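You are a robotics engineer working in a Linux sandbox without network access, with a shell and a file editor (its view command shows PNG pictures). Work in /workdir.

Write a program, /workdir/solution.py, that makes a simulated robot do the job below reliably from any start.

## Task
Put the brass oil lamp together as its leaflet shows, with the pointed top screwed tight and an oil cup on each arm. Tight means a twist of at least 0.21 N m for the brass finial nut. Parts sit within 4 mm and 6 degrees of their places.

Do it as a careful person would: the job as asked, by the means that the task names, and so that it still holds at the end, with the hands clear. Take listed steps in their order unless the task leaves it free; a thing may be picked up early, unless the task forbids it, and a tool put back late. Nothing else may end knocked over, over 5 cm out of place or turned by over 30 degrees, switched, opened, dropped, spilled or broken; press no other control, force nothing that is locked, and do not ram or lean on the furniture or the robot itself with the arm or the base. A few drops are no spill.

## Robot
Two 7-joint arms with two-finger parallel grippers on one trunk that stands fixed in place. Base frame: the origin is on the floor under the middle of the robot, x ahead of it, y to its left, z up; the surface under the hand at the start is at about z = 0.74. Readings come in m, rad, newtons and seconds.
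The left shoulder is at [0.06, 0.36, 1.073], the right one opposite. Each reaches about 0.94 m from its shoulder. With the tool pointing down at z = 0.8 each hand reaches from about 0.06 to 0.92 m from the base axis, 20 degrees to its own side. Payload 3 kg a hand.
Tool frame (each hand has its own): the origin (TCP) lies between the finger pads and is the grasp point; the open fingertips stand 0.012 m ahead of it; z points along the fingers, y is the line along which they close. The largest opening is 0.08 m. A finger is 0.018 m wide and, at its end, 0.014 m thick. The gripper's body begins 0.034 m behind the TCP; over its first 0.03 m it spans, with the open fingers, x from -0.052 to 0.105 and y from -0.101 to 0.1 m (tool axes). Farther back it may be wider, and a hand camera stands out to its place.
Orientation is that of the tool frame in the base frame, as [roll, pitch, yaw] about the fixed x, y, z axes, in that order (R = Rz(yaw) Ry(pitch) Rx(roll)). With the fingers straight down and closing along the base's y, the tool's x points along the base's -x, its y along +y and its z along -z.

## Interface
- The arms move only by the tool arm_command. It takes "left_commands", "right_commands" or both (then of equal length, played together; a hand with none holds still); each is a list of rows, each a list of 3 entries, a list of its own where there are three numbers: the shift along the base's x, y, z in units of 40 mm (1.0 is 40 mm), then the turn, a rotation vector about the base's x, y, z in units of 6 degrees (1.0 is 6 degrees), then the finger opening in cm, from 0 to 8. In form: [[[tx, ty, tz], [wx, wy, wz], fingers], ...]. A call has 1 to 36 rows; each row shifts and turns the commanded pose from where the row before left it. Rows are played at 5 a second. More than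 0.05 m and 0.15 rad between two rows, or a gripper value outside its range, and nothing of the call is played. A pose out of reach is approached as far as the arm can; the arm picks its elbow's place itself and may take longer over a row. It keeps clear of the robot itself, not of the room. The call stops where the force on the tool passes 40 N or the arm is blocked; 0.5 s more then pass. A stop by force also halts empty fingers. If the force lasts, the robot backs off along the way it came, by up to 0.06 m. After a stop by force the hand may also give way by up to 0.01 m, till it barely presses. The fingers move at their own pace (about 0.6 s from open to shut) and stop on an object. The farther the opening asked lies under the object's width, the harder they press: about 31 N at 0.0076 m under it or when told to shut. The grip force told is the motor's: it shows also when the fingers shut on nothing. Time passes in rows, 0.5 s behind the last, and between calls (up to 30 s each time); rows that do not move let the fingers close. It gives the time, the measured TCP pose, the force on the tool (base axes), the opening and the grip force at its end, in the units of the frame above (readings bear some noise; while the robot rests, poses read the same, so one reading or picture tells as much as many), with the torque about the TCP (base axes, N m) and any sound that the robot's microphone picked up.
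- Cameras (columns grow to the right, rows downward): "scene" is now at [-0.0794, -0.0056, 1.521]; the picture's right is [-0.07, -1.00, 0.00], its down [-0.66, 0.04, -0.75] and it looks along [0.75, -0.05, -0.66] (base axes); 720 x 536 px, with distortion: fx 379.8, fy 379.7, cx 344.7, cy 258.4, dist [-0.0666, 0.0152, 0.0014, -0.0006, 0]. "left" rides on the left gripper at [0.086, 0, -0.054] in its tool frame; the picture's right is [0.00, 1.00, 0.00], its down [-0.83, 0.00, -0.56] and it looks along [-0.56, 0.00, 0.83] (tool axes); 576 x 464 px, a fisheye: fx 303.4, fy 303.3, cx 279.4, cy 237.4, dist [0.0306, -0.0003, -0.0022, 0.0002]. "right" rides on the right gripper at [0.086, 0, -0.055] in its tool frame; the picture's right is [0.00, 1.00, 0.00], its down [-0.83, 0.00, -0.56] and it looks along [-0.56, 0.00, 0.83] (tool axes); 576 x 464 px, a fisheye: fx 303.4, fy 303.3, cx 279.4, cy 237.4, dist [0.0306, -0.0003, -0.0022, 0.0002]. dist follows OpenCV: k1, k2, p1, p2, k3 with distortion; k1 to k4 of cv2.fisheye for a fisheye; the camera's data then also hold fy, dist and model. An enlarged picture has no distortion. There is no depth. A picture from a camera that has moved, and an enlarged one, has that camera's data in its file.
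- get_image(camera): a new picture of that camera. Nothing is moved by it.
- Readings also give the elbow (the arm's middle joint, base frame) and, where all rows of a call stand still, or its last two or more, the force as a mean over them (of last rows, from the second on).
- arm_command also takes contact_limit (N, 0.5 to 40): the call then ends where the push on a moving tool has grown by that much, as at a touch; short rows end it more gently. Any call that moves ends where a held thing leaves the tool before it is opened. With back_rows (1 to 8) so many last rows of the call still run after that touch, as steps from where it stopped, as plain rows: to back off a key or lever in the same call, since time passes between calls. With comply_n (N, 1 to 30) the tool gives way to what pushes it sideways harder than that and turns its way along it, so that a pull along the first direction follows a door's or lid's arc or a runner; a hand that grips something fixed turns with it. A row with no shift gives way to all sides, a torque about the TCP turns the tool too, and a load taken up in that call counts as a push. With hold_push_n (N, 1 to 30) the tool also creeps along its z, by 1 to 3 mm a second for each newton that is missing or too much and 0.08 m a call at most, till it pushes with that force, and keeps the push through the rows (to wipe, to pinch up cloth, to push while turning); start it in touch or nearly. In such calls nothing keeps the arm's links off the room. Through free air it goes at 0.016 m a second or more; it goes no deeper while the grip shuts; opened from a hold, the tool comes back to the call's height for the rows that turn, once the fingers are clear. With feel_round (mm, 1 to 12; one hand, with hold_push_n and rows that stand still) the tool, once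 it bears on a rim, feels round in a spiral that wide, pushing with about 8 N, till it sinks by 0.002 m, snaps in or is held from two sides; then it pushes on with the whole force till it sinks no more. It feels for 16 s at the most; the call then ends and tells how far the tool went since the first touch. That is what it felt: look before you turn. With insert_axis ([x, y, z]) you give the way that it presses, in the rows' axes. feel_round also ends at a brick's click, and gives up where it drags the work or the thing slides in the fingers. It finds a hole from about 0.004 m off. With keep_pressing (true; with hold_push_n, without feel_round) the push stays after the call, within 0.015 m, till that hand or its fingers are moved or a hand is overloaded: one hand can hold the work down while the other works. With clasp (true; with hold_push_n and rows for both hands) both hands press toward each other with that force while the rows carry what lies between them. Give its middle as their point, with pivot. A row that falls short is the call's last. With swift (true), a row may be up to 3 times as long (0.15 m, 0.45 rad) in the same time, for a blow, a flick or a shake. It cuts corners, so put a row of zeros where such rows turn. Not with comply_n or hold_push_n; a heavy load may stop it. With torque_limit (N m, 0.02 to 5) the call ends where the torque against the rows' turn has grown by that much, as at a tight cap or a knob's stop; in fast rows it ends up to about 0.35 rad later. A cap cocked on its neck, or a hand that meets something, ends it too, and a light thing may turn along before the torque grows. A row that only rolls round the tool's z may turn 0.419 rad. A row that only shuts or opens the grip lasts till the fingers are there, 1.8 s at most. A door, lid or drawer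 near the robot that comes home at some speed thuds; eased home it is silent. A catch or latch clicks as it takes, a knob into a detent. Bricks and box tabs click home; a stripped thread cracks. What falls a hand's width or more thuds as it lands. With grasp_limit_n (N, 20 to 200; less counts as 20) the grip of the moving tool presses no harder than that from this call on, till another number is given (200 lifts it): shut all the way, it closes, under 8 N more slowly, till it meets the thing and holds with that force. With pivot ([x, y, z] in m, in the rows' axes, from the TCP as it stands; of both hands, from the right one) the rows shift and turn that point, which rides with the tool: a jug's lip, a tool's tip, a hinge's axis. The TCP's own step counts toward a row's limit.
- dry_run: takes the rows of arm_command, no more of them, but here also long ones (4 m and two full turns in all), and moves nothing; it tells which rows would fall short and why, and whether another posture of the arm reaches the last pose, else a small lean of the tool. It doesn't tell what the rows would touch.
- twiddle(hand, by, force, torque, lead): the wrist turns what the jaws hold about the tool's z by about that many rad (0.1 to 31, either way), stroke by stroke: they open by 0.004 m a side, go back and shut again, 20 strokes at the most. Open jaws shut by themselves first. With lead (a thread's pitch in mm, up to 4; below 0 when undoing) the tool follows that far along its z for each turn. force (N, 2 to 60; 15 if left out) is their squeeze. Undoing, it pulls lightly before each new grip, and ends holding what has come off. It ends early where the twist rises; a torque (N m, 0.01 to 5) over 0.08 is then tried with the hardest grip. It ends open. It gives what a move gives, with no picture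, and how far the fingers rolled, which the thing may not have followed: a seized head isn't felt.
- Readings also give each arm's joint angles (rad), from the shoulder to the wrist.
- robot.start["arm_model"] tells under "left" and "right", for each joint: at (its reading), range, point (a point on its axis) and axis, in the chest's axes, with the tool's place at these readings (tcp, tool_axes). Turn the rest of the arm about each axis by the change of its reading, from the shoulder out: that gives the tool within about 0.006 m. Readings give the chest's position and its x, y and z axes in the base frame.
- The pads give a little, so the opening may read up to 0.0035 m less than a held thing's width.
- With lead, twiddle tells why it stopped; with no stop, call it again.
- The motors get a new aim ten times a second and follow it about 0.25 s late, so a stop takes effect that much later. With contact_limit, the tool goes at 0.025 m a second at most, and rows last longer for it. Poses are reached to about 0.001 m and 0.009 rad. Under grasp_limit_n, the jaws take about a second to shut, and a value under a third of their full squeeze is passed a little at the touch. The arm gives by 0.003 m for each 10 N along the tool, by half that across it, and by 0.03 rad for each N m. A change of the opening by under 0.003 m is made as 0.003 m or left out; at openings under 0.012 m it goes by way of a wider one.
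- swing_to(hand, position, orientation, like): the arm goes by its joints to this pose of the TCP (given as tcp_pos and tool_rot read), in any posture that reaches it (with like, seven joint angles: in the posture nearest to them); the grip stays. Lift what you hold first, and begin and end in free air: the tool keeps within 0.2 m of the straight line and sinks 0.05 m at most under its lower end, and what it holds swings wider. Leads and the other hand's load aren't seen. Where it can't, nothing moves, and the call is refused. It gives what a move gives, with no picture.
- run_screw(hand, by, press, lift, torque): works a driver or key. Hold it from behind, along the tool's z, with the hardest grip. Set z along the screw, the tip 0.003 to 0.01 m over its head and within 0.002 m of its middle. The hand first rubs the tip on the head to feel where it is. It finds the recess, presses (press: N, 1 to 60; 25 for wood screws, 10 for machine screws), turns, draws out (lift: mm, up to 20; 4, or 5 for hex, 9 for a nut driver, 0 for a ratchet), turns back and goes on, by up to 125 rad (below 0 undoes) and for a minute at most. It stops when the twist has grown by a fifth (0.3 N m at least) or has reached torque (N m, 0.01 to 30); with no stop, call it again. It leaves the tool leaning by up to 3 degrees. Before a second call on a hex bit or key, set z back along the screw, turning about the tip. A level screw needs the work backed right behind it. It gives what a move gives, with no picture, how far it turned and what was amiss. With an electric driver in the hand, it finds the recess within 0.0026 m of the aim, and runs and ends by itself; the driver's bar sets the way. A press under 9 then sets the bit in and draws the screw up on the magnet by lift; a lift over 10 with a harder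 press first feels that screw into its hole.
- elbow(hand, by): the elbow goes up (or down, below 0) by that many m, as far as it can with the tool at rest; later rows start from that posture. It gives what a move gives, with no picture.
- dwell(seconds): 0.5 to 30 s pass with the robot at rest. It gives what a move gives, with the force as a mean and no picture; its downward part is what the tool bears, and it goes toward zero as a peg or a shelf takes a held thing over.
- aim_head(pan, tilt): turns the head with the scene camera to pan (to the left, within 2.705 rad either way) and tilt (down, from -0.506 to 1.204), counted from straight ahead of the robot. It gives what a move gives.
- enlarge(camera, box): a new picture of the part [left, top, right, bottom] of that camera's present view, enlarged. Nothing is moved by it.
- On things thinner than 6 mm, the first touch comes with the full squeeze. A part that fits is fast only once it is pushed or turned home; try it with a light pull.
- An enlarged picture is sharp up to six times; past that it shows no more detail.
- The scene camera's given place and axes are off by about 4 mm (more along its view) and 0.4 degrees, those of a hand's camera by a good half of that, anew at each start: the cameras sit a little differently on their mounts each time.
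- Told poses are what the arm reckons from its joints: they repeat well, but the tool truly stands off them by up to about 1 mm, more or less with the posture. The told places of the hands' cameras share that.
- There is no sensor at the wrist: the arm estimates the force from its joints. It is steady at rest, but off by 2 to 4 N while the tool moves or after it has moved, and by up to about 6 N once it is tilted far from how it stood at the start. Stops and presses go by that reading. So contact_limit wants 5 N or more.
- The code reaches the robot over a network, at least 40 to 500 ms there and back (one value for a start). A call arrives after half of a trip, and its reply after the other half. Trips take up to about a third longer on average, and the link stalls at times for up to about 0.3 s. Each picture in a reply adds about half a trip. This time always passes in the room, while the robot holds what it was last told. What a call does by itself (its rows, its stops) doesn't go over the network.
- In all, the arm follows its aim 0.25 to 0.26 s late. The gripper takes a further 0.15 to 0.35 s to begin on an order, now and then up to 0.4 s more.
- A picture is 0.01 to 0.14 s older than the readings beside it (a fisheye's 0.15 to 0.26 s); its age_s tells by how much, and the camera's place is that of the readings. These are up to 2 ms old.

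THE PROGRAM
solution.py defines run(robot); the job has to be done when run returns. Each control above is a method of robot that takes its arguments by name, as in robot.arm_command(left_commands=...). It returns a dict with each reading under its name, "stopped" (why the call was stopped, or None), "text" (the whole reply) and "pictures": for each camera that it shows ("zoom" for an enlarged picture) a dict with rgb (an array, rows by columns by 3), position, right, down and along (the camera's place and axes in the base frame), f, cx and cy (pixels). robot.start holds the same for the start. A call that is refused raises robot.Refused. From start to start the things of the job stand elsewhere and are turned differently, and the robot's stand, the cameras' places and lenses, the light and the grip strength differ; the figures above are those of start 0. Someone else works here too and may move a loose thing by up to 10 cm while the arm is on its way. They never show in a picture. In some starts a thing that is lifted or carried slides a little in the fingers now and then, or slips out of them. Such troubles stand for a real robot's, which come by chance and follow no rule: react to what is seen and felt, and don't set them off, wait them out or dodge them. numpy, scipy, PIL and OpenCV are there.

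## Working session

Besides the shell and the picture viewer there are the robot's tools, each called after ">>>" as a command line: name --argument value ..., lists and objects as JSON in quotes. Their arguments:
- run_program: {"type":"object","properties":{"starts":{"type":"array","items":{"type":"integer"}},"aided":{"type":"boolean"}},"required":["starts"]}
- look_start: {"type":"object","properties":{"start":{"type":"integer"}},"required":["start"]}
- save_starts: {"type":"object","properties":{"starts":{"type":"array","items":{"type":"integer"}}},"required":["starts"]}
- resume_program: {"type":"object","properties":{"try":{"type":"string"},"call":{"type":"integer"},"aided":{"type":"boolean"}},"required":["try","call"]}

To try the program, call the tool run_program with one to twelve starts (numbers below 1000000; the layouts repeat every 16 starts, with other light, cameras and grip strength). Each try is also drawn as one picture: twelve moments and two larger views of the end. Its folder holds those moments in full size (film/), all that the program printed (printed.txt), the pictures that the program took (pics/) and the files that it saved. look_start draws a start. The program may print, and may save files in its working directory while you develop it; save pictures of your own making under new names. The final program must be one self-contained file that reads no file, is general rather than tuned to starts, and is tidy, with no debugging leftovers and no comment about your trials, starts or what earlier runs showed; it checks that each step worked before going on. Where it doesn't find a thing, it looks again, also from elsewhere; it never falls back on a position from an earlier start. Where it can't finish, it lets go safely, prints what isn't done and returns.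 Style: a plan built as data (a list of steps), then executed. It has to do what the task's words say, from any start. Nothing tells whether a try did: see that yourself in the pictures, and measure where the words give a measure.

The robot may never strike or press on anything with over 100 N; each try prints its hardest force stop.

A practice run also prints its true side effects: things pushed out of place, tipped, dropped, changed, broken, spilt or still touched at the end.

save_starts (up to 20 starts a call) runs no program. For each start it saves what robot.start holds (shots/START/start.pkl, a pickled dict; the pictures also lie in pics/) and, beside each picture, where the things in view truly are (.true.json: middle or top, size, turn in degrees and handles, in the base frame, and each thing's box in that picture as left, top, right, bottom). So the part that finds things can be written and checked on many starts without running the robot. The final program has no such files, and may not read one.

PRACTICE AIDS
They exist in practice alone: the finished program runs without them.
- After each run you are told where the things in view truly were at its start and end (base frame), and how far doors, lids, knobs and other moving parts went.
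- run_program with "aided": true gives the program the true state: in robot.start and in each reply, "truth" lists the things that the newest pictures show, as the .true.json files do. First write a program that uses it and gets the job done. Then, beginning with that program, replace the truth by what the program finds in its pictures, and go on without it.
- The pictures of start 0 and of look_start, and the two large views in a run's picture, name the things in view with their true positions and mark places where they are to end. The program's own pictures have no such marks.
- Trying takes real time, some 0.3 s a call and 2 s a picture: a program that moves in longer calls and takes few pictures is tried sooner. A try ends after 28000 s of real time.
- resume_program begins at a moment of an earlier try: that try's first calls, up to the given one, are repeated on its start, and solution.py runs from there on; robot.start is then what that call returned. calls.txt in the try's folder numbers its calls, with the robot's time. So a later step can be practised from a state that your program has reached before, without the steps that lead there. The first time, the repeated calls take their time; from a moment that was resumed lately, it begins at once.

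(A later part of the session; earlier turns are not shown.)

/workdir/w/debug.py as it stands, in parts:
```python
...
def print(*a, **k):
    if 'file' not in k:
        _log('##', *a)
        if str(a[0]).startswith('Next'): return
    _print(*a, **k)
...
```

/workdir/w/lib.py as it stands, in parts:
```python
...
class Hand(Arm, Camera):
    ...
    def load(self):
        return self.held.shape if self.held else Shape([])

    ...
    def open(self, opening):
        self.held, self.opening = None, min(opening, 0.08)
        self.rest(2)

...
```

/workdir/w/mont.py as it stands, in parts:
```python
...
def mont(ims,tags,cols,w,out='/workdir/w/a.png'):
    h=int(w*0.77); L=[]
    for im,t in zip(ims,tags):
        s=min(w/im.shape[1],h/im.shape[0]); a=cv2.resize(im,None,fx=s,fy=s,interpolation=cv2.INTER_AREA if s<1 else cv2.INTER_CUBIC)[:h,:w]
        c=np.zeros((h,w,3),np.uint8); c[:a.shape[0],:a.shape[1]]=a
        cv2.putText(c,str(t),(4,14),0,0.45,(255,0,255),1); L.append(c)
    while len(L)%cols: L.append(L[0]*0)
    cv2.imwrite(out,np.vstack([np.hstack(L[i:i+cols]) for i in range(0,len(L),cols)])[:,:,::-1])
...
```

```bash
cd /workdir && cat w/src/60_room*; ls runs/041_start5020 runs/041_start5020/pics | head -30; cat runs/041_start5020/printed.txt | head -20; head -5 runs/041_start5020/calls.txt
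```

```text
# ------------------------------------------------------------------ what is known of the room

STACK = [FOOT, COLLAR, DISH, VASE, BEAD, BRACKET, REEL, FINIAL]
SEATS = {kind: frame(Z * sum(below.height for below in STACK[:level]))
         for level, kind in enumerate(STACK)}
SOCKETS = SEATS[BRACKET] @ SPOKES @ frame([ARM_LENGTH, 0, MM])
THREAD_LENGTH = 7 * MM      # how far above its seat the finial rests before it is screwed


class Lamp:
    """The lamp as far as it is built. Its pose turns with the bracket."""

    def __init__(self, pose):
        self.pose, self.stack, self.cups = pose, [FOOT], set()
        self.settled = self.tight = False
        self.goal = self.place      # where it is to be drawn to
        self.finial_rise = THREAD_LENGTH

    @property
    def place(self):
        return self.pose[:3, 3]

    @property
    def tip(self):
        return self.place + Z * ROD.height

    def part(self, kind):
        return Thing(kind, shifted(self.pose @ SEATS[kind], Z * self.finial_rise * (kind is FINIAL)))

    def cup(self, socket):
        return Thing(CUP, self.pose @ SOCKETS[socket])

    @property
    def things(self):
        return [self.part(kind) for kind in self.stack] + [self.cup(socket) for socket in self.cups]

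    def sight(self, view, reach=0.13):
        """Correct the lamp's pose by a picture; returns whether the lamp was found in it."""
        shape = combined(self.things).placed(inverse(self.pose))
        armed = BRACKET in self.stack

        def fitted(pose, yaws):
            return max((fit(view, shape, pose @ frame(axes=about(Z, yaw * DEG)),
                            (5, 5, 0, 0, 0, 8 * armed)) for yaw in yaws), key=lambda match: match[1])

        pose, support = fitted(self.pose, [0])
        if support < 0.42:
            base = combined(self.things[:STACK.index(BRACKET)]).placed(inverse(self.pose))
            found, _ = slide_into_place(view, materials(view)["brass"], base, self.pose, reach)
            yaws = range(0, 360 if 0 < len(self.cups) < 5 else 72, 12) if armed else [0]
            pose, support = max((pose, support), fitted(found, yaws), key=lambda match: match[1])
        if support > 0.35:
            self.pose = pose
        return support > 0.35

    def evidence(self, view, thing):
        """How clearly a picture shows a part sitting in its place on the lamp, from 0 to 1."""
        cover = combined(other for other in self.things if length(other.middle - thing.middle) > 0.01)
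        pose, support = max((fit(view, thing.kind, thing.pose @ frame(axes=about(Z, yaw * DEG)),
                                 (3, 3, 2, 0, 0, 8 * (thing.kind.symmetry > 0)), cover, reach=4 * MM)
                             for yaw in (range(0, 72, 12) if thing.kind.symmetry else [0])),
                            key=lambda match: match[1])
        return support if abs(pose[2, 3] - thing.pose[2, 3]) < 3.5 * MM else 0.0

    def review(self, view):
        """Bring the list of fitted parts in line with a picture of the whole lamp."""
        for kind in STACK[len(self.stack):len(self.stack) + 1]:
            if self.evidence(view, self.part(kind)) > 0.5:
                self.stack.append(kind)
        if self.stack[-1] is FINIAL and not self.tight:
            if self.evidence(view, self.part(FINIAL)) < 0.3:
                self.finial_rise = THREAD_LENGTH - self.finial_rise
            if self.evidence(view, self.part(FINIAL)) < 0.3:
                self.stack, self.finial_rise = self.stack[:-1], THREAD_LENGTH
        for socket in range(len(SOCKETS) * self.tight):
            evidence = self.evidence(view, self.cup(socket))
            if evidence > 0.5:
                self.cups.add(socket)
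            elif evidence < 0.25:
                self.cups.discard(socket)


class Room:
    """The lamp, the loose parts and the furniture, as they were last seen."""

    def __init__(self):
        self.lamp, self.loose = None, []
        self.mishaps = []           # stances at which a grasp has failed
        self.spots, self.fixed = np.zeros((0, 3)), np.zeros((0, 3))

    @property
    def built(self):
        return self.lamp.things if self.lamp else []

    @property
    def top(self):
        return combined(self.built).surface[:, 2].max(initial=TABLE_Z + ROD.height)

    def near_lamp(self, points):
        return length(points[..., :2] - (self.lamp.place[:2] if self.lamp else np.inf)) < 0.2

    def obstacles(self, without=None, lamp=True, keep=None):
        """Points on everything, less one loose part, less the lamp, or only those a test keeps."""
        things = [thing for thing in self.loose if thing is not without] + self.built * lamp
        points = np.vstack([self.fixed, combined(things).surface])
        return cKDTree(points if keep is None else points[keep(points)])

    def brink(self, points):
        """From 0 to 1 and more: how likely a thing dropped at these points is to leave the table."""
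        edges = ConvexHull(self.spots[:, :2]).equations
        return np.maximum(1 + np.max(points[..., :2] @ edges[:, :2].T + edges[:, 2], -1) / 0.18, 0)

    def elbow_room(self, points, **selection):
        """How far places on the table are from the nearest obstacle or the table's edge."""
        around = grid(np.arange(0.2, 1.25, 0.0125), np.arange(-0.75, 0.75, 0.0125))
        off_limits = around[cKDTree(self.spots[:, :2]).query(around)[0] > 0.01]
        blocked = np.vstack([off_limits, self.obstacles(**selection).data[:, :2]])
        return cKDTree(blocked).query(points[..., :2])[0]

    def update(self, view, area=within_work_area, wanted=None):
        """Take note of the parts that a picture shows, and forget those that are gone from it."""
        found, masks = detect(view, self.built, area, wanted), materials(view)

        def replaced(old):
            return any(length(new.middle - old.middle) < 0.028 for new in found)

        def gone(old):
            return sample(masks["table"], view.project(old.shape.surface)[None]).mean() > 0.8

        for old in self.loose:
            if area(old.middle) and not replaced(old):
                again = find_again(view, masks, old)
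                if old.kind is wanted and not (again and again.as_laid_out):
                    cover = combined(self.built + found)
                    again = pick_out(view, masks, wanted, old.middle, cover) or again
                if again and not replaced(again):
                    found.append(again)
        feet = [thing for thing in found if thing.kind is FOOT]
        if feet and not self.lamp:
            self.lamp = Lamp(max(feet, key=lambda foot: foot.support).pose)
        found = [thing for thing in found if thing.kind is not FOOT]
        self.loose = found + [old for old in self.loose if not replaced(old) and not gone(old)]
        return found

    def misfit(self, views):
        """The shift that makes the known parts agree with nearer pictures of them."""
        shifts = [np.zeros(3)]
        for view in views:
            masks = materials(view)
            for thing in self.loose + self.built:
                seen = length(thing.middle - view.eye) < 0.55 and find_again(view, masks, thing)
                if seen:
                    shifts.append((seen.middle - thing.middle) * [1, 1, 0])
        return np.median(shifts, 0)

    def shift(self, by):
        self.spots, self.fixed = self.spots + by, self.fixed + by
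        for thing in self.loose + [self.lamp] * bool(self.lamp):
            thing.pose = shifted(thing.pose, by)

runs/041_start5020:
calls.txt
film
film.png
pics
printed.txt
solution.py

runs/041_start5020/pics:
000_left.json
000_left.png
000_right.json
000_right.png
000_scene.json
000_scene.png
008_scene.json
008_scene.png
009_zoom.json
009_zoom.png
010_zoom.json
010_zoom.png
013_right.json
013_right.png
020_right.json
020_right.png
024_right.json
024_right.png
028_right.json
028_right.png
032_right.json
Next: find the lamp's foot.
Next: put the bell collar on the rod.
Next: put the drip dish on the rod.
Next: put the vase stem on the rod.
Next: put the ball bead on the rod.
Next: draw the lamp within easy reach.
Next: put the bracket on the rod.
Next: put the reel stem on the rod.
Next: put the finial on the rod.
Next: screw the finial tight.
Next: put oil cup 1 on its arm.
Next: put oil cup 2 on its arm.
Next: put oil cup 3 on its arm.
Next: put oil cup 4 on its arm.
Setback: no grasp of the oil cup suits its place.
Next: put oil cup 4 on its arm.
Setback: no grasp of the oil cup suits its place.
Next: put oil cup 4 on its arm.
Setback: no grasp of the oil cup suits its place.
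Next: put oil cup 4 on its arm.
1 3.4 s arm_command
2 4.7 s swing_to
3 8.7 s arm_command
4 9.8 s elbow
5 11.1 s swing_to
```

```bash
cd /workdir && awk '$2>290 && $2<560' runs/041_start5020/calls.txt | tr '\n' ';' | sed 's/ s arm_command/a/g; s/ s get_image/IMG/g'; echo; ls runs/041_start5020/pics | grep png | head -80 | tr '\n' ' '; cat w/mont.py; cat w/dv.py
```

```text
110 290.3a;111 294.7a;112 298.0a;113 299.6a;114 302.1a;115 302.4IMG;116 320.0a;117 321.4 s elbow;118 323.0 s swing_to;119 328.6a;120 328.9IMG;121 333.0a;122 335.0a;123 339.9a;124 341.9a;125 344.4a;126 344.7IMG;127 358.5a;128 360.3 s elbow;129 361.6 s swing_to;130 367.4a;131 367.6IMG;132 386.1a;133 394.1a;134 395.7a;135 396.9 s elbow;136 397.1IMG;137 401.3a;138 403.2a;139 409.0a;140 410.5a;141 413.1a;142 413.3IMG;143 429.1a;144 432.4a;145 436.0 s elbow;146 436.3IMG;147 440.4a;148 442.2a;149 443.7a;150 445.7a;151 448.2a;152 448.5IMG;153 456.1 s elbow;154 461.3a;155 462.7 s elbow;156 467.9 s swing_to;157 473.7a;158 473.9IMG;159 476.9a;160 480.2a;161 482.0a;162 484.6a;163 484.8IMG;164 490.6a;165 491.7 s elbow;166 494.4a;167 496.0a;168 498.6a;169 498.8IMG;170 508.0 s elbow;171 513.5a;172 519.3a;173 519.6IMG;174 527.6a;175 530.9a;176 532.6a;177 535.2a;178 535.5IMG;179 539.8a;180 540.8a;181 541.0IMG;182 545.4a;183 546.3a;184 546.6IMG;185 549.8a;186 550.8a;187 551.0IMG;188 552.6a;189 556.8a;190 559.1a;
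000_left.png 000_right.png 000_scene.png 008_scene.png 009_zoom.png 010_zoom.png 013_right.png 020_right.png 024_right.png 028_right.png 032_right.png 041_right.png 049_left.png 055_left.png 059_left.png 062_left.png 066_left.png 075_left.png 084_right.png 090_right.png 095_right.png 098_right.png 1002_left.png 1007_left.png 1012_right.png 1017_right.png 1022_right.png 1027_left.png 102_right.png 1032_left.png 1038_left.png 1042_right.png 1047_right.png 1052_right.png 1057_left.png 1062_left.png 1069_left.png 1072_right.png 1077_right.png 1083_right.png 1087_left.png 1092_left.png 1098_left.png 110_right.png 117_left.png 122_left.png 127_left.png 130_left.png 133_left.png 141_left.png 147_right.png 154_right.png 160_right.png 166_left.png 173_left.png 178_left.png 184_left.png 191_right.png 197_right.png 203_right.png 208_left.png 214_left.png 217_left.png 220_left.png 223_left.png 229_left.png 232_left.png 237_left.png 240_left.png 243_left.png 247_left.png 252_left.png 254_left.png 260_left.png 265_left.png 268_left.png 274_left.png 278_left.png 281_left.png 284_left.png import pickle,sys,numpy as np,cv2
def mont(ims,tags,cols,w,out='/workdir/w/a.png'):
    h=int(w*0.77); L=[]
    for im,t in zip(ims,tags):
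        s=min(w/im.shape[1],h/im.shape[0]); a=cv2.resize(im,None,fx=s,fy=s,interpolation=cv2.INTER_AREA if s<1 else cv2.INTER_CUBIC)[:h,:w]
        c=np.zeros((h,w,3),np.uint8); c[:a.shape[0],:a.shape[1]]=a
        cv2.putText(c,str(t),(4,14),0,0.45,(255,0,255),1); L.append(c)
    while len(L)%cols: L.append(L[0]*0)
    cv2.imwrite(out,np.vstack([np.hstack(L[i:i+cols]) for i in range(0,len(L),cols)])[:,:,::-1])
if __name__=='__main__':
    import glob
    P=pickle.load(open(glob.glob('/workdir/runs/'+sys.argv[1]+'/p.pkl')[0],'rb'))
    if len(sys.argv)==2: print([(i,p['tag']) for i,p in enumerate(P)]); sys.exit()
    I=list(eval(sys.argv[2],{'n':len(P)})); cols=int(sys.argv[3]); w=int(sys.argv[4]) if len(sys.argv)>4 else 1400//cols
    mont([P[i]['rgb'] for i in I],[f"{i} {P[i]['tag']}" for i in I],cols,w)
import sys,os,pickle,glob; sys.path.insert(0,'/workdir/w')
from lib import *
from mont import mont
def tool(st,h): return frame(st[h+'_tcp_pos'],Rotation.from_euler('xyz',st[h+'_tool_rot']).as_matrix())
def load(r): return pickle.load(open(glob.glob('/workdir/runs/'+r+'/p.pkl')[0],'rb'))
def starts(): return [(i,pickle.load(open(f'/workdir/shots/{i}/start.pkl','rb'))) for i in sorted(os.listdir('/workdir/shots'),key=int)]
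NAMES={'foot':FOOT,'collar':COLLAR,'dish':DISH,'vase':VASE,'bead':BEAD,'bracket':BRACKET,'reel':REEL,'finial':FINIAL,'oil cup':CUP}
def kind_of(n):
    for k,v in NAMES.items():
        if k in n: return v
def dots(im,uv,col,s=1,o=(0,0),r=1):
    for u in uv: cv2.circle(im,tuple(np.int32(np.round(((u-o+.5)*s-.5)*16))),r*16,col,-1,cv2.LINE_AA,4)
def true_thing(t):
    k=kind_of(t['name'])
    if k is None: return
    R=about(Z,t['yaw']*DEG)@about(Y,t['tilt']*DEG)
    c=np.array(t['centre']); mid=Z*.119 if k is FOOT else Z*.015 if k is CUP else k.middle
    return Thing(k,frame(c-R@mid,R))
def handview(p,err,tc):
    h=p['cam']; st=p['state']; v=View.of(p); T=tool(st,h)
    v.camera=shifted(v.camera,T[:3,:3]@err); v.cover=hand_shape(st[h+'_finger_gap']).placed(T)
    c=v.table_colour(); v.balance(tc if c is None else tc*c.sum()/tc.sum()); return v,T
def calib(i):
    s=pickle.load(open(f'/workdir/shots/{i}/start.pkl','rb'))
    return {h:(mount_error(View.of(s['pictures'][h]),tool(s,h),s[h+'_finger_gap']),View.of(s['pictures'][h]).table_colour()) for h in ('left','right')}
def overlay(v,rgb,shape,pose,cover=Shape([]),W=460):
    pts,out,ol=visible_edges(v,shape.placed(pose),cover,min(4*v.pixel_size(pose[:3,3]),.003)); uv=v.project(pts)
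    if len(uv)==0: return rgb
    lo=np.maximum(uv.min(0)-10,0).astype(int); hi=(uv.max(0)+10).astype(int); s=min(W/(hi-lo)[0],W*.77/(hi-lo)[1])
    im=cv2.resize(rgb[lo[1]:hi[1],lo[0]:hi[0]],None,fx=s,fy=s,interpolation=cv2.INTER_CUBIC)
    dots(im,uv[ol],(255,0,0),s,lo); dots(im,uv[~ol],(0,255,0),s,lo); return im
def judge(found,truth,v,tol=.015):
    T=[t for t in map(true_thing,truth) if t]; out=[]; sup=[]
    for f in found:
        m=[t for t in T if t.kind is f.kind and length(t.middle-f.middle)<tol and abs(t.pose[2,2]-f.pose[2,2])<.2]
        if m: T.remove(m[0]); sup.append(round(f.support,2))
        else: out.append(f'FALSE {f.kind.name} {f.middle.round(2)} z{f.pose[2,2]:.1f} {f.support:.2f}')
    for t in T:
        S=t.shape.surface
        if v.shows(v.project(S)).mean()>.95 and v.cover.blocks(S,v.eye).mean()<.2: out.append(f'MISS {t.kind.name} {t.middle.round(2)} d{length(t.middle-v.eye):.2f}')
    return len(sup),min(sup,default=0),out
K={k.name:k for k in KINDS}
class Run:
    def __init__(s,name):
        s.P=load(name); st=s.start=pickle.load(open(f'/workdir/runs/{name}/start.pkl','rb'))
        s.C={h:(mount_error(View.of(st['pictures'][h]),tool(st,h),st[h+'_finger_gap']),View.of(st['pictures'][h]).table_colour()) for h in ('left','right')}
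        s.sc=View.of(st['pictures']['scene']).table_colour()
    def view(s,i):
        p=s.P[i]; v=View.of(p); h=p['cam']
        if h=='scene': v.camera=shifted(v.camera,p['offset']); return v.balance(s.sc)
        T=tool(p['state'],h); v.camera=shifted(v.camera,T[:3,:3]@s.C[h][0]); v.cover=hand_shape(p['state'][h+'_finger_gap']).placed(T); return v.balance(s.C[h][1])
    def room(s,i):
        p=s.P[i]; r=Room()
        if p['lamp']:
            L=r.lamp=Lamp(p['lamp'][0]); L.stack=[K[n] for n in p['lamp'][1]]; L.cups,L.finial_rise,L.tight=p['lamp'][2:]
        r.loose=[Thing(K[n],a,b) for n,a,b in p['loose']]; r.spots,r.fixed=p['room']; return r
    def truth(s,i): return [t for t in map(true_thing,s.P[i]['state']['truth']) if t]
```

```bash
cd /workdir && cat w/src/50_hand*
```

```text
# ------------------------------------------------------------------ the robot

BRISK, GENTLE, FEELING, CREEPING = 0.036, 0.012, 0.0045, 0.0025     # metres a row


class Link:
    """The robot's controls and its latest readings."""

    def __init__(self, robot):
        self.robot, self.readings = robot, dict(robot.start)

    def __call__(self, control, **arguments):
        try:
            reply = getattr(self.robot, control)(**arguments)
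        except self.robot.Refused as refusal:
            raise Setback(f"{control} was refused: {refusal}") from refusal
        self.readings.update(reply)
        return reply


class Camera:
    """One of the robot's cameras; its colour cast is learnt from the table."""

    def __init__(self, link, name):
        self.link, self.name = link, name
        self.colour = View.of(link.robot.start["pictures"][name]).table_colour()

    def develop(self, picture):
        view = View.of(picture)
        if self.colour is None:
            self.colour = view.table_colour()
        return view.balance(90 * TABLE_COLOUR if self.colour is None else self.colour)

    def look(self):
        return self.develop(self.link("get_image", camera=self.name)["pictures"][self.name])


class Head(Camera):
    def __init__(self, link):
        super().__init__(link, "scene")
        self.offset = np.zeros(3)       # what makes it agree with the hands' cameras

    def develop(self, picture):
        view = super().develop(picture)
        view.camera = shifted(view.camera, self.offset)
        return view

    def overview(self):
        self.link("aim_head", pan=-0.05, tilt=0.78)
        return self.look()

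    def close_up(self, overview, points):
        pixels = np.clip(overview.project(points), 0, overview.size - 1)
        box = [int(bound) for bound in (*pixels.min(0), *pixels.max(0))]
        return self.develop(self.link("enlarge", camera=self.name, box=box)["pictures"]["zoom"])


class Hand(Arm, Camera):
    """An arm with its gripper and camera."""

    def __init__(self, link, side):
        start = link.robot.start
        Arm.__init__(self, start["arm_model"][side],
                     frame(start["chest position"], rot(rotvec(np.transpose(start["chest axes"])))))
        Camera.__init__(self, link, side)
        self.opening = 0.08
        self.held = None                # the part in the fingers, posed in the tool frame
        self.mount = mount_error(View.of(start["pictures"][side]), self.tool, self.gap)
        self.first_view = self.develop(start["pictures"][side])
        self.berth = np.array([0.36, -0.56 * self.inward, 1.08, -30 * DEG * self.inward, 0])

    def reading(self, name):
        return np.asarray(self.link.readings[f"{self.name}_{name}"])

    @property
    def tool(self):
        return frame(self.reading("tcp_pos"),
                     Rotation.from_euler("xyz", self.reading("tool_rot")).as_matrix())

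    @property
    def stance(self):
        return self.stance_of(self.tool)

    @property
    def gap(self):
        return float(self.reading("finger_gap"))

    @property
    def load(self):
        return self.held.shape if self.held else Shape([])

    def develop(self, picture):
        view = super().develop(picture)
        view.camera = shifted(view.camera, self.tool[:3, :3] @ self.mount)
        view.cover = hand_shape(self.gap).placed(self.tool)
        return view

    def play(self, shifts, turns, **options):
        """Send rows to the arm; returns why it stopped, or None."""
        rows = [[(shift / 0.04).tolist(), (turn / (6 * DEG)).tolist(), float(100 * self.opening)]
                for shift, turn in zip(shifts, turns)]
        stopped = None
        while rows and not stopped:
            stopped = self.link("arm_command", **{f"{self.name}_commands": rows[:36]},
                                **options)["stopped"]
            rows = rows[36:]
            if self.held and (self.gap < 3 * MM or "left the tool" in (stopped or "")):
                lost, self.held = self.held, None
                raise Setback(f"the {lost.kind.name} slipped out of the fingers")
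        return stopped

    def rest(self, rows=3):
        self.play(np.zeros((rows, 3)), np.zeros((rows, 3)))

    def shut(self):
        self.opening = 0.0
        self.rest()

    def open(self, opening):
        self.held, self.opening = None, min(opening, 0.08)
        self.rest(2)

    def follow(self, stances, pace, **limits):
        """Go through stances in straight lines; returns why the arm stopped, or None."""
        path = subdivide(self.unwound(np.array([self.stance, *stances])), pace, min(pace, GENTLE))
        if len(path) > 2 and pace >= GENTLE:
            path = np.vstack([path[0], path[:2].T @ [0.7, 0.3], path[1:-1],
                              path[-2:].T @ [0.3, 0.7], path[-1]])
        poses = tool_at(np.vstack([path, path[-1]]))
        poses[0] = self.tool
        return self.play(np.diff(poses[:, :3, 3], axis=0),
                         rotvec(poses[1:, :3, :3] @ poses[:-1, :3, :3].swapaxes(1, 2)), **limits)

    def short_of(self, stance):
        return length(self.stance[:3] - stance[:3])

    def move(self, *stances, pace=GENTLE, slop=5 * MM):
        """Go through stances in free air, and see that the hand arrives."""
        stopped = self.follow(stances, pace)
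        if not stopped and slop / 3 < self.short_of(stances[-1]) < 0.03:
            stopped = self.follow(stances[-1:], FEELING)
        if stopped:
            raise Setback(f"the {self.name} arm was stopped: {stopped}")
        if self.short_of(stances[-1]) > slop:
            raise FallenShort(f"the {self.name} hand fell short of its place")

    def feel(self, *stances, force=10, pace=FEELING):
        """Move slowly; returns whether the move ended at a touch."""
        return bool(self.follow(stances, pace, contact_limit=force))

    @property
    def drift(self):
        """How far each joint has drifted from its angle in the usual posture."""
        return np.abs(self.reading("joint angles") - self.solve(self.stance[None])[0][0])

    @property
    def wrist_over(self):
        """Whether the wrist has turned over on passing its straight position."""
        joints = self.reading("joint angles")
        return joints[WRIST] < 0 and abs(joints[FOREARM]) > 80 * DEG

    def swing(self, stance):
        """Go by the joints to the usual posture for a stance; returns whether the robot found a way."""
        tool = tool_at(stance)
        with suppress(Setback):
            self.link("swing_to", hand=self.name, position=tool[:3, 3].tolist(),
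                      orientation=Rotation.from_matrix(tool[:3, :3]).as_euler("xyz").tolist(),
                      like=self.solve(stance[None])[0][0].tolist())
            return True
        return False

    def unwind(self, room, tilt):
        """Swing up into the usual posture; returns False if no such swing keeps clear of things."""
        shape, start, obstacles = hand_shape(self.gap) + self.load, self.stance, room.obstacles()
        places = start[:3] + grid([0.04 if tilt else 0.12, 0.2], [0, -0.1, 0.1], [0, -0.1])[:, ::-1]
        yaws = [[start[3]], [(start[3] + self.bearing(start)) / 2]]
        goals = stances_at(places, yaws, tilt).reshape(-1, 5)
        for goal in goals[np.isfinite(self.posture(goals)[0])]:
            joints = np.linspace(self.reading("joint angles"), self.solve(goal[None])[0][0], 13)
            tools = self.forward(joints)[0]
            space = np.min([shape.distance(carry(inverse(tools), obstacles.data)).min(1),
                            carry(tools, shape.surface)[..., 2].min(1) - TABLE_Z,
                            np.min(obstacles.query(self.links(joints))[0] - self.LINK_RADII, 1)], 0)
            wanted = np.minimum(0.035, space[0] + np.arange(-1, 12) * 3 * MM)
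            if np.all(space > wanted) and self.swing(goal):
                return True
        return False

    def raise_elbow(self):
        """Bring a sagging elbow back up to where the arm's model has it."""
        usual = self.forward(self.solve(self.stance[None])[0])[1][0, 3]
        drift = usual - self.reading("elbow")
        if length(drift) > 0.04 and drift[2] > 4 * MM:
            self.link("elbow", hand=self.name, by=float(drift[2]) + 0.01)

    def way_out(self, stance, obstacles):
        """A few short steps from a stance toward free air and an easier posture."""
        way, options = [stance], grid([0, -1, 1], [0, -1, 1], [0, 1], [0], [0, -1, 1])
        for _ in range(4):
            steps = way[-1] + np.c_[0.02 * unit(options[:, :3]), 6 * DEG * options[:, 3:]]
            strain, space = self.assess(steps, obstacles, max(self.gap, self.opening), self.load)
            costs = strain + np.abs(steps[:, 4]) + 0.02 * length(options) - space / MM
            way.append(steps[np.argmin(costs)])
        return way

    def routes(self, leaving, arriving, clear_z):
        """Ways that join two pieces of a path: straight, or by two stances raised and drawn in."""
        start, goal = leaving[-1], arriving[0]
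        ways = [np.vstack([leaving, arriving])]
        for top, draw_in in grid([max(start[2], goal[2]), clear_z, clear_z + 0.06],
                                 [0, 0.06, 0.16] + [-0.06] * bool(self.held)):
            for first_z, early, late, last_z in ((top, 0, 0, top), (start[2], 0, 0.4, top),
                                                 (top, 0.4, 0, goal[2]), (start[2], 0, 0, top),
                                                 (start[2], 0.3, 0.55, top)):
                vias = np.array([at_height(start + early * (goal - start), max(first_z, start[2])),
                                 at_height(goal + late * (start - goal), max(last_z, goal[2]))])
                vias = moved(vias, draw_in * unit((self.shoulder - vias[:, :3]) * [1, 1, 0]))
                ways.append(np.vstack([leaving, vias, arriving]))
        return ways

    def free_way(self, goal, room):
        """A short way to a stance that keeps clear of everything."""
        obstacles, clear_z = room.obstacles(), room.top + (0.085 if self.held else 0.06)
        start, goal = self.stance, self.unwound(goal)

        def effort(way):
            steps = subdivide(way, 0.02, 0.02)
            by_the_lamp = room.near_lamp(steps) & (steps[:, 2] < clear_z - 0.02)
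            hazard = room.brink(steps) @ (steps[:, 2] - TABLE_Z) if self.held else 0
            return length(np.diff(way[:, :3], axis=0)).sum() + 0.015 * by_the_lamp.sum() + 0.3 * hazard

        def candidates():
            yield from sorted(self.routes([start], [goal], clear_z), key=effort)
            leaving, arriving = self.way_out(start, obstacles), self.way_out(goal, obstacles)[::-1]
            yield from sorted(self.routes(leaving, arriving, clear_z), key=effort)

        best, best_room = None, -0.012
        for way in candidates():
            steps = subdivide(way, 0.02, 0.02)
            strain, space = self.assess(steps, obstacles, max(self.gap, self.opening), self.load)
            along = np.arange(len(steps)) * 4 * MM
            wanted = np.minimum(0.025, np.minimum(space[0] + along, space[-1] + along[::-1]))
            if np.isfinite(strain[2:-1]).all() and np.min(space - wanted) > best_room:
                best, best_room = way, np.min(space - wanted)
                if best_room > -4 * MM:
                    break
        if best is None:
            raise Setback(f"the {self.name} hand has no free way")
        return best[1:]

    def travel(self, goal, room):
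        """Go to a stance, unwinding the arm where its wrist turns over or a joint comes to its end."""
        def set_out():
            self.move(*self.free_way(goal, room), pace=BRISK, slop=0.012)
            self.raise_elbow()

        self.raise_elbow()
        if self.wrist_over:
            self.unwind(room, tilt=0)
        try:
            set_out()
        except FallenShort:
            self.unwind(room, tilt=0)
            set_out()
        if self.wrist_over and self.drift[FOREARM] > 35 * DEG and self.unwind(room, tilt=goal[4]):
            set_out()

    def see_load(self, view):
        """Measure how the held part sits in the fingers; a change needs clear evidence."""
        kind, pose, tool = self.held.kind, self.tool @ self.held.pose, self.tool
        grip, axis = carry(tool, PAD), pose[:3, 2]
        forward = unit(np.cross(tool[:3, 1], axis))
        axes = frame(grip, np.c_[forward, np.cross(axis, forward), axis])

        def fitted(lean, slide, spin, slack):
            turn = about(tool[:3, 1], lean * DEG) @ about(axis, spin * DEG)
            guess = shifted(turned(pose, turn, grip), slide * MM * unit(tool[:3, 2] - Z))
            slack = (*slack, 10 * (kind.symmetry > 0))
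            return Thing(kind, *fit(view, kind, guess, slack, axes=axes, reach=3 * MM, creases=0.5))

        def merit(thing):
            lean = length(between(axis, thing.pose[:3, 2]))
            slide = length(thing.middle - carry(pose, kind.middle))
            return thing.support - 0.025 * np.sqrt(lean / DEG) - 0.005 * slide / MM

        best = fitted(0, 0, 0, (0.4, 1, 1, 0.13, 0.4))
        for lean, slide, spin in grid([0, -10, 10, -22, 22], [0, 5, 10, -4, 15],
                                      [0, -12, 12] if kind.symmetry else [0]):
            best = max(best, fitted(lean, slide, spin, (4, 1.5, 4, 3, 8)), key=merit)
            if best.support > (0.52 if kind.symmetry else 0.66):
                break
        if best.support < 0.3:
            raise Setback(f"the {kind.name} is not in the fingers as it should be")
        self.held = Thing(kind, inverse(tool) @ best.pose, best.support)
```

```bash
cd /workdir && cat > w/pm.py <<'E'
import sys,glob,json,cv2,numpy as np
sys.path.insert(0,'/workdir/w')
from mont import mont
run=sys.argv[1]; lo,hi=int(sys.argv[2]),int(sys.argv[3]); cols=int(sys.argv[4]); w=int(sys.argv[5]) if len(sys.argv)>5 else 1500//cols
F=sorted([f for f in glob.glob(f'/workdir/runs/{run}/pics/*.png') if lo<=int(f.split('/')[-1].split('_')[0])<=hi],key=lambda f:int(f.split('/')[-1].split('_')[0]))
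T=[]
for f in F:
    try: j=json.load(open(f[:-4]+'.json')); p=np.round(j['position'],3)
    except Exception as e: p=''
    T.append(f.split('/')[-1][:-4]+' '+str(p))
mont([cv2.imread(f)[:,:,::-1] for f in F],T,cols,w)
print(T)
E
python3 w/pm.py 041_start5020 141 217 4 380
```

```text
['141_left [0.629 0.101 0.905]', '147_right [ 0.662 -0.132  0.825]', '154_right [ 0.731 -0.076  0.824]', '160_right [ 0.739 -0.164  0.816]', '166_left [0.716 0.024 0.975]', '173_left [0.737 0.125 0.974]', '178_left [0.717 0.25  0.825]', '184_left [0.707 0.255 0.825]', '191_right [ 0.64  -0.3    0.856]', '197_right [ 0.661 -0.322  0.841]', '203_right [ 0.526 -0.     0.854]', '208_left [0.506 0.187 0.857]', '214_left [0.541 0.188 0.842]', '217_left [0.675 0.191 1.057]']
```

View /workdir/w/a.png

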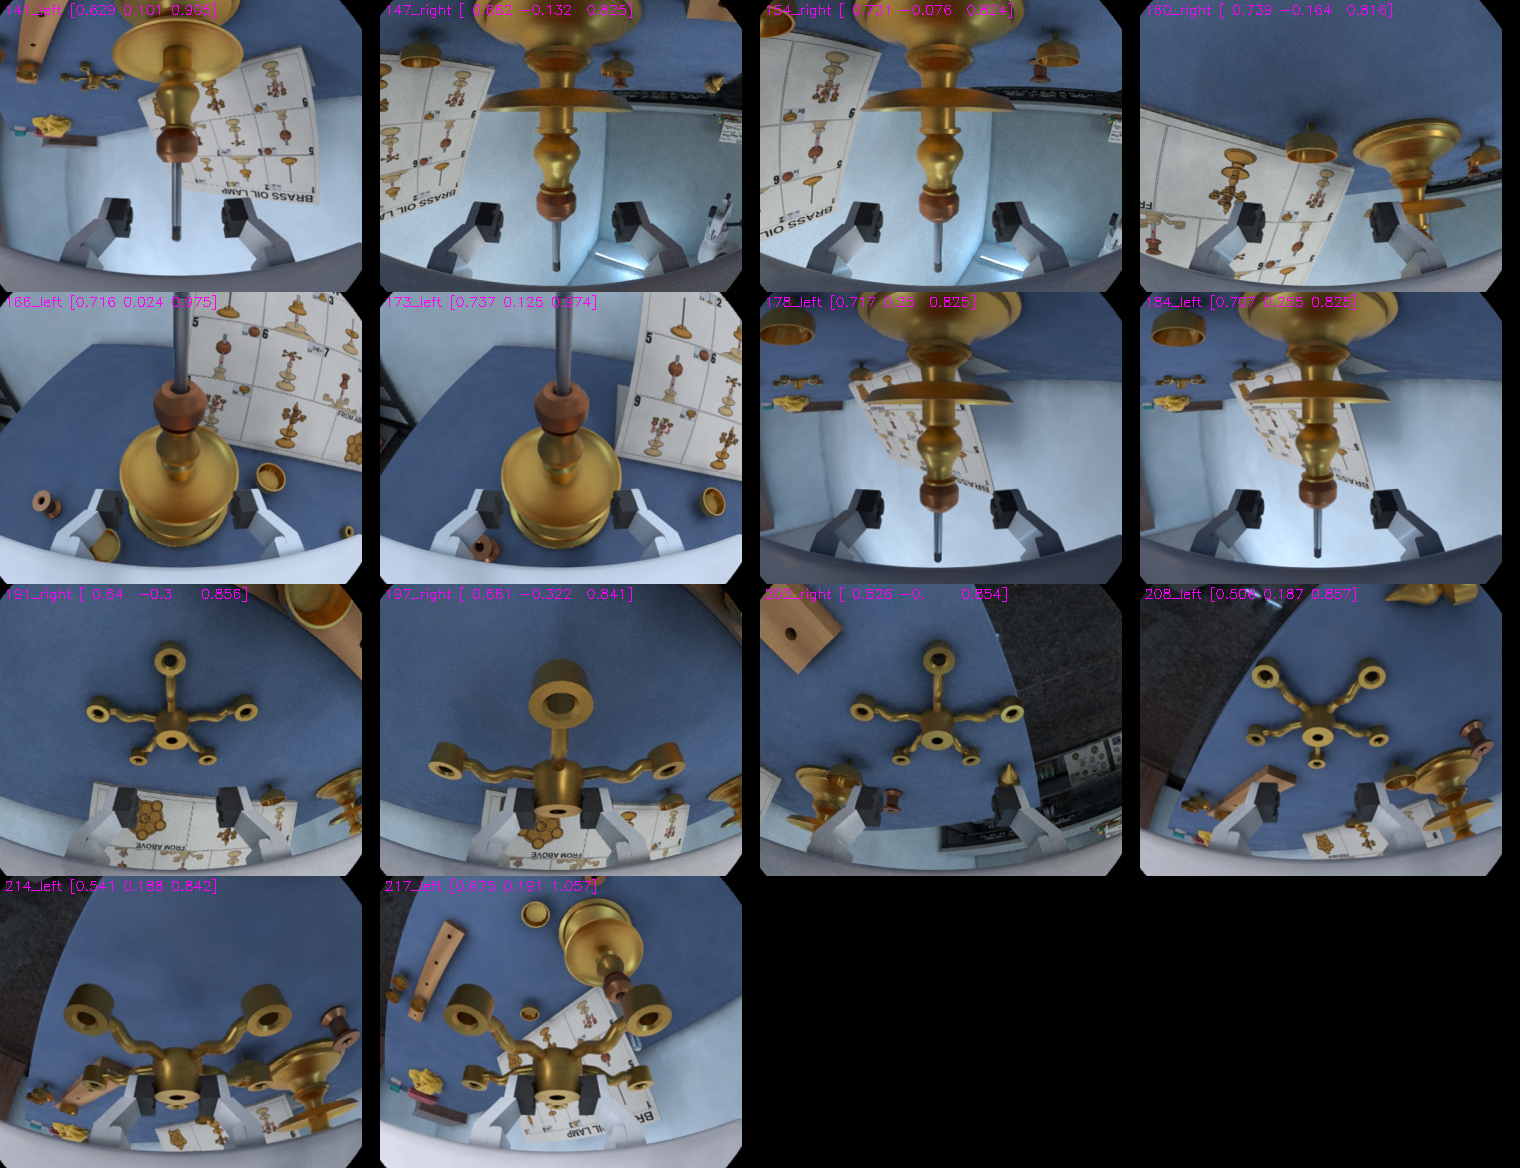

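```bash
cd /workdir && cat runs/041_start5042/printed.txt | tail -22; python3 w/pm.py 041_start5042 370 432 4 380
```

```text
Next: put the reel stem on the rod.
Next: put the finial on the rod.
Next: screw the finial tight.
Next: put oil cup 1 on its arm.
Next: put oil cup 2 on its arm.
Next: put oil cup 3 on its arm.
Setback: the oil cup slipped out of the fingers.
Next: put oil cup 3 on its arm.
Next: put oil cup 4 on its arm.
Next: put oil cup 5 on its arm.
Setback: the fingers did not get hold of the oil cup.
Next: put oil cup 5 on its arm.
Setback: the oil cup is out of reach.
Next: put oil cup 5 on its arm.
Setback: the oil cup is out of reach.
Next: put oil cup 5 on its arm.
Setback: the oil cup is out of reach.
Next: put oil cup 5 on its arm.
Setback: the oil cup is out of reach.
Next: put oil cup 5 on its arm.
Setback: the oil cup is out of reach.
Not done: put oil cup 5 on its arm; stand back and check the lamp.
['370_right [ 0.701 -0.412  0.833]', '377_scene [-0.082 -0.004  1.517]', '378_zoom [-0.082 -0.004  1.517]', '379_zoom [-0.082 -0.004  1.517]', '380_zoom [-0.082 -0.004  1.517]', '382_right [ 0.658 -0.348  0.913]', '387_right [ 0.659 -0.324  0.902]', '390_right [ 0.689 -0.135  1.068]', '395_right [ 0.697 -0.15   1.084]', '399_right [ 0.59 -0.33  0.9 ]', '404_right [ 0.606 -0.335  0.884]', '407_right [ 0.7   -0.156  1.05 ]', '412_right [ 0.706 -0.155  1.068]', '415_right [ 0.836 -0.252  0.899]', '419_right [ 0.755 -0.398  0.816]', '427_scene [-0.082 -0.004  1.517]', '428_zoom [-0.082 -0.004  1.517]', '429_zoom [-0.082 -0.004  1.517]', '430_zoom [-0.082 -0.004  1.517]', '432_scene [-0.082 -0.004  1.517]']
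```

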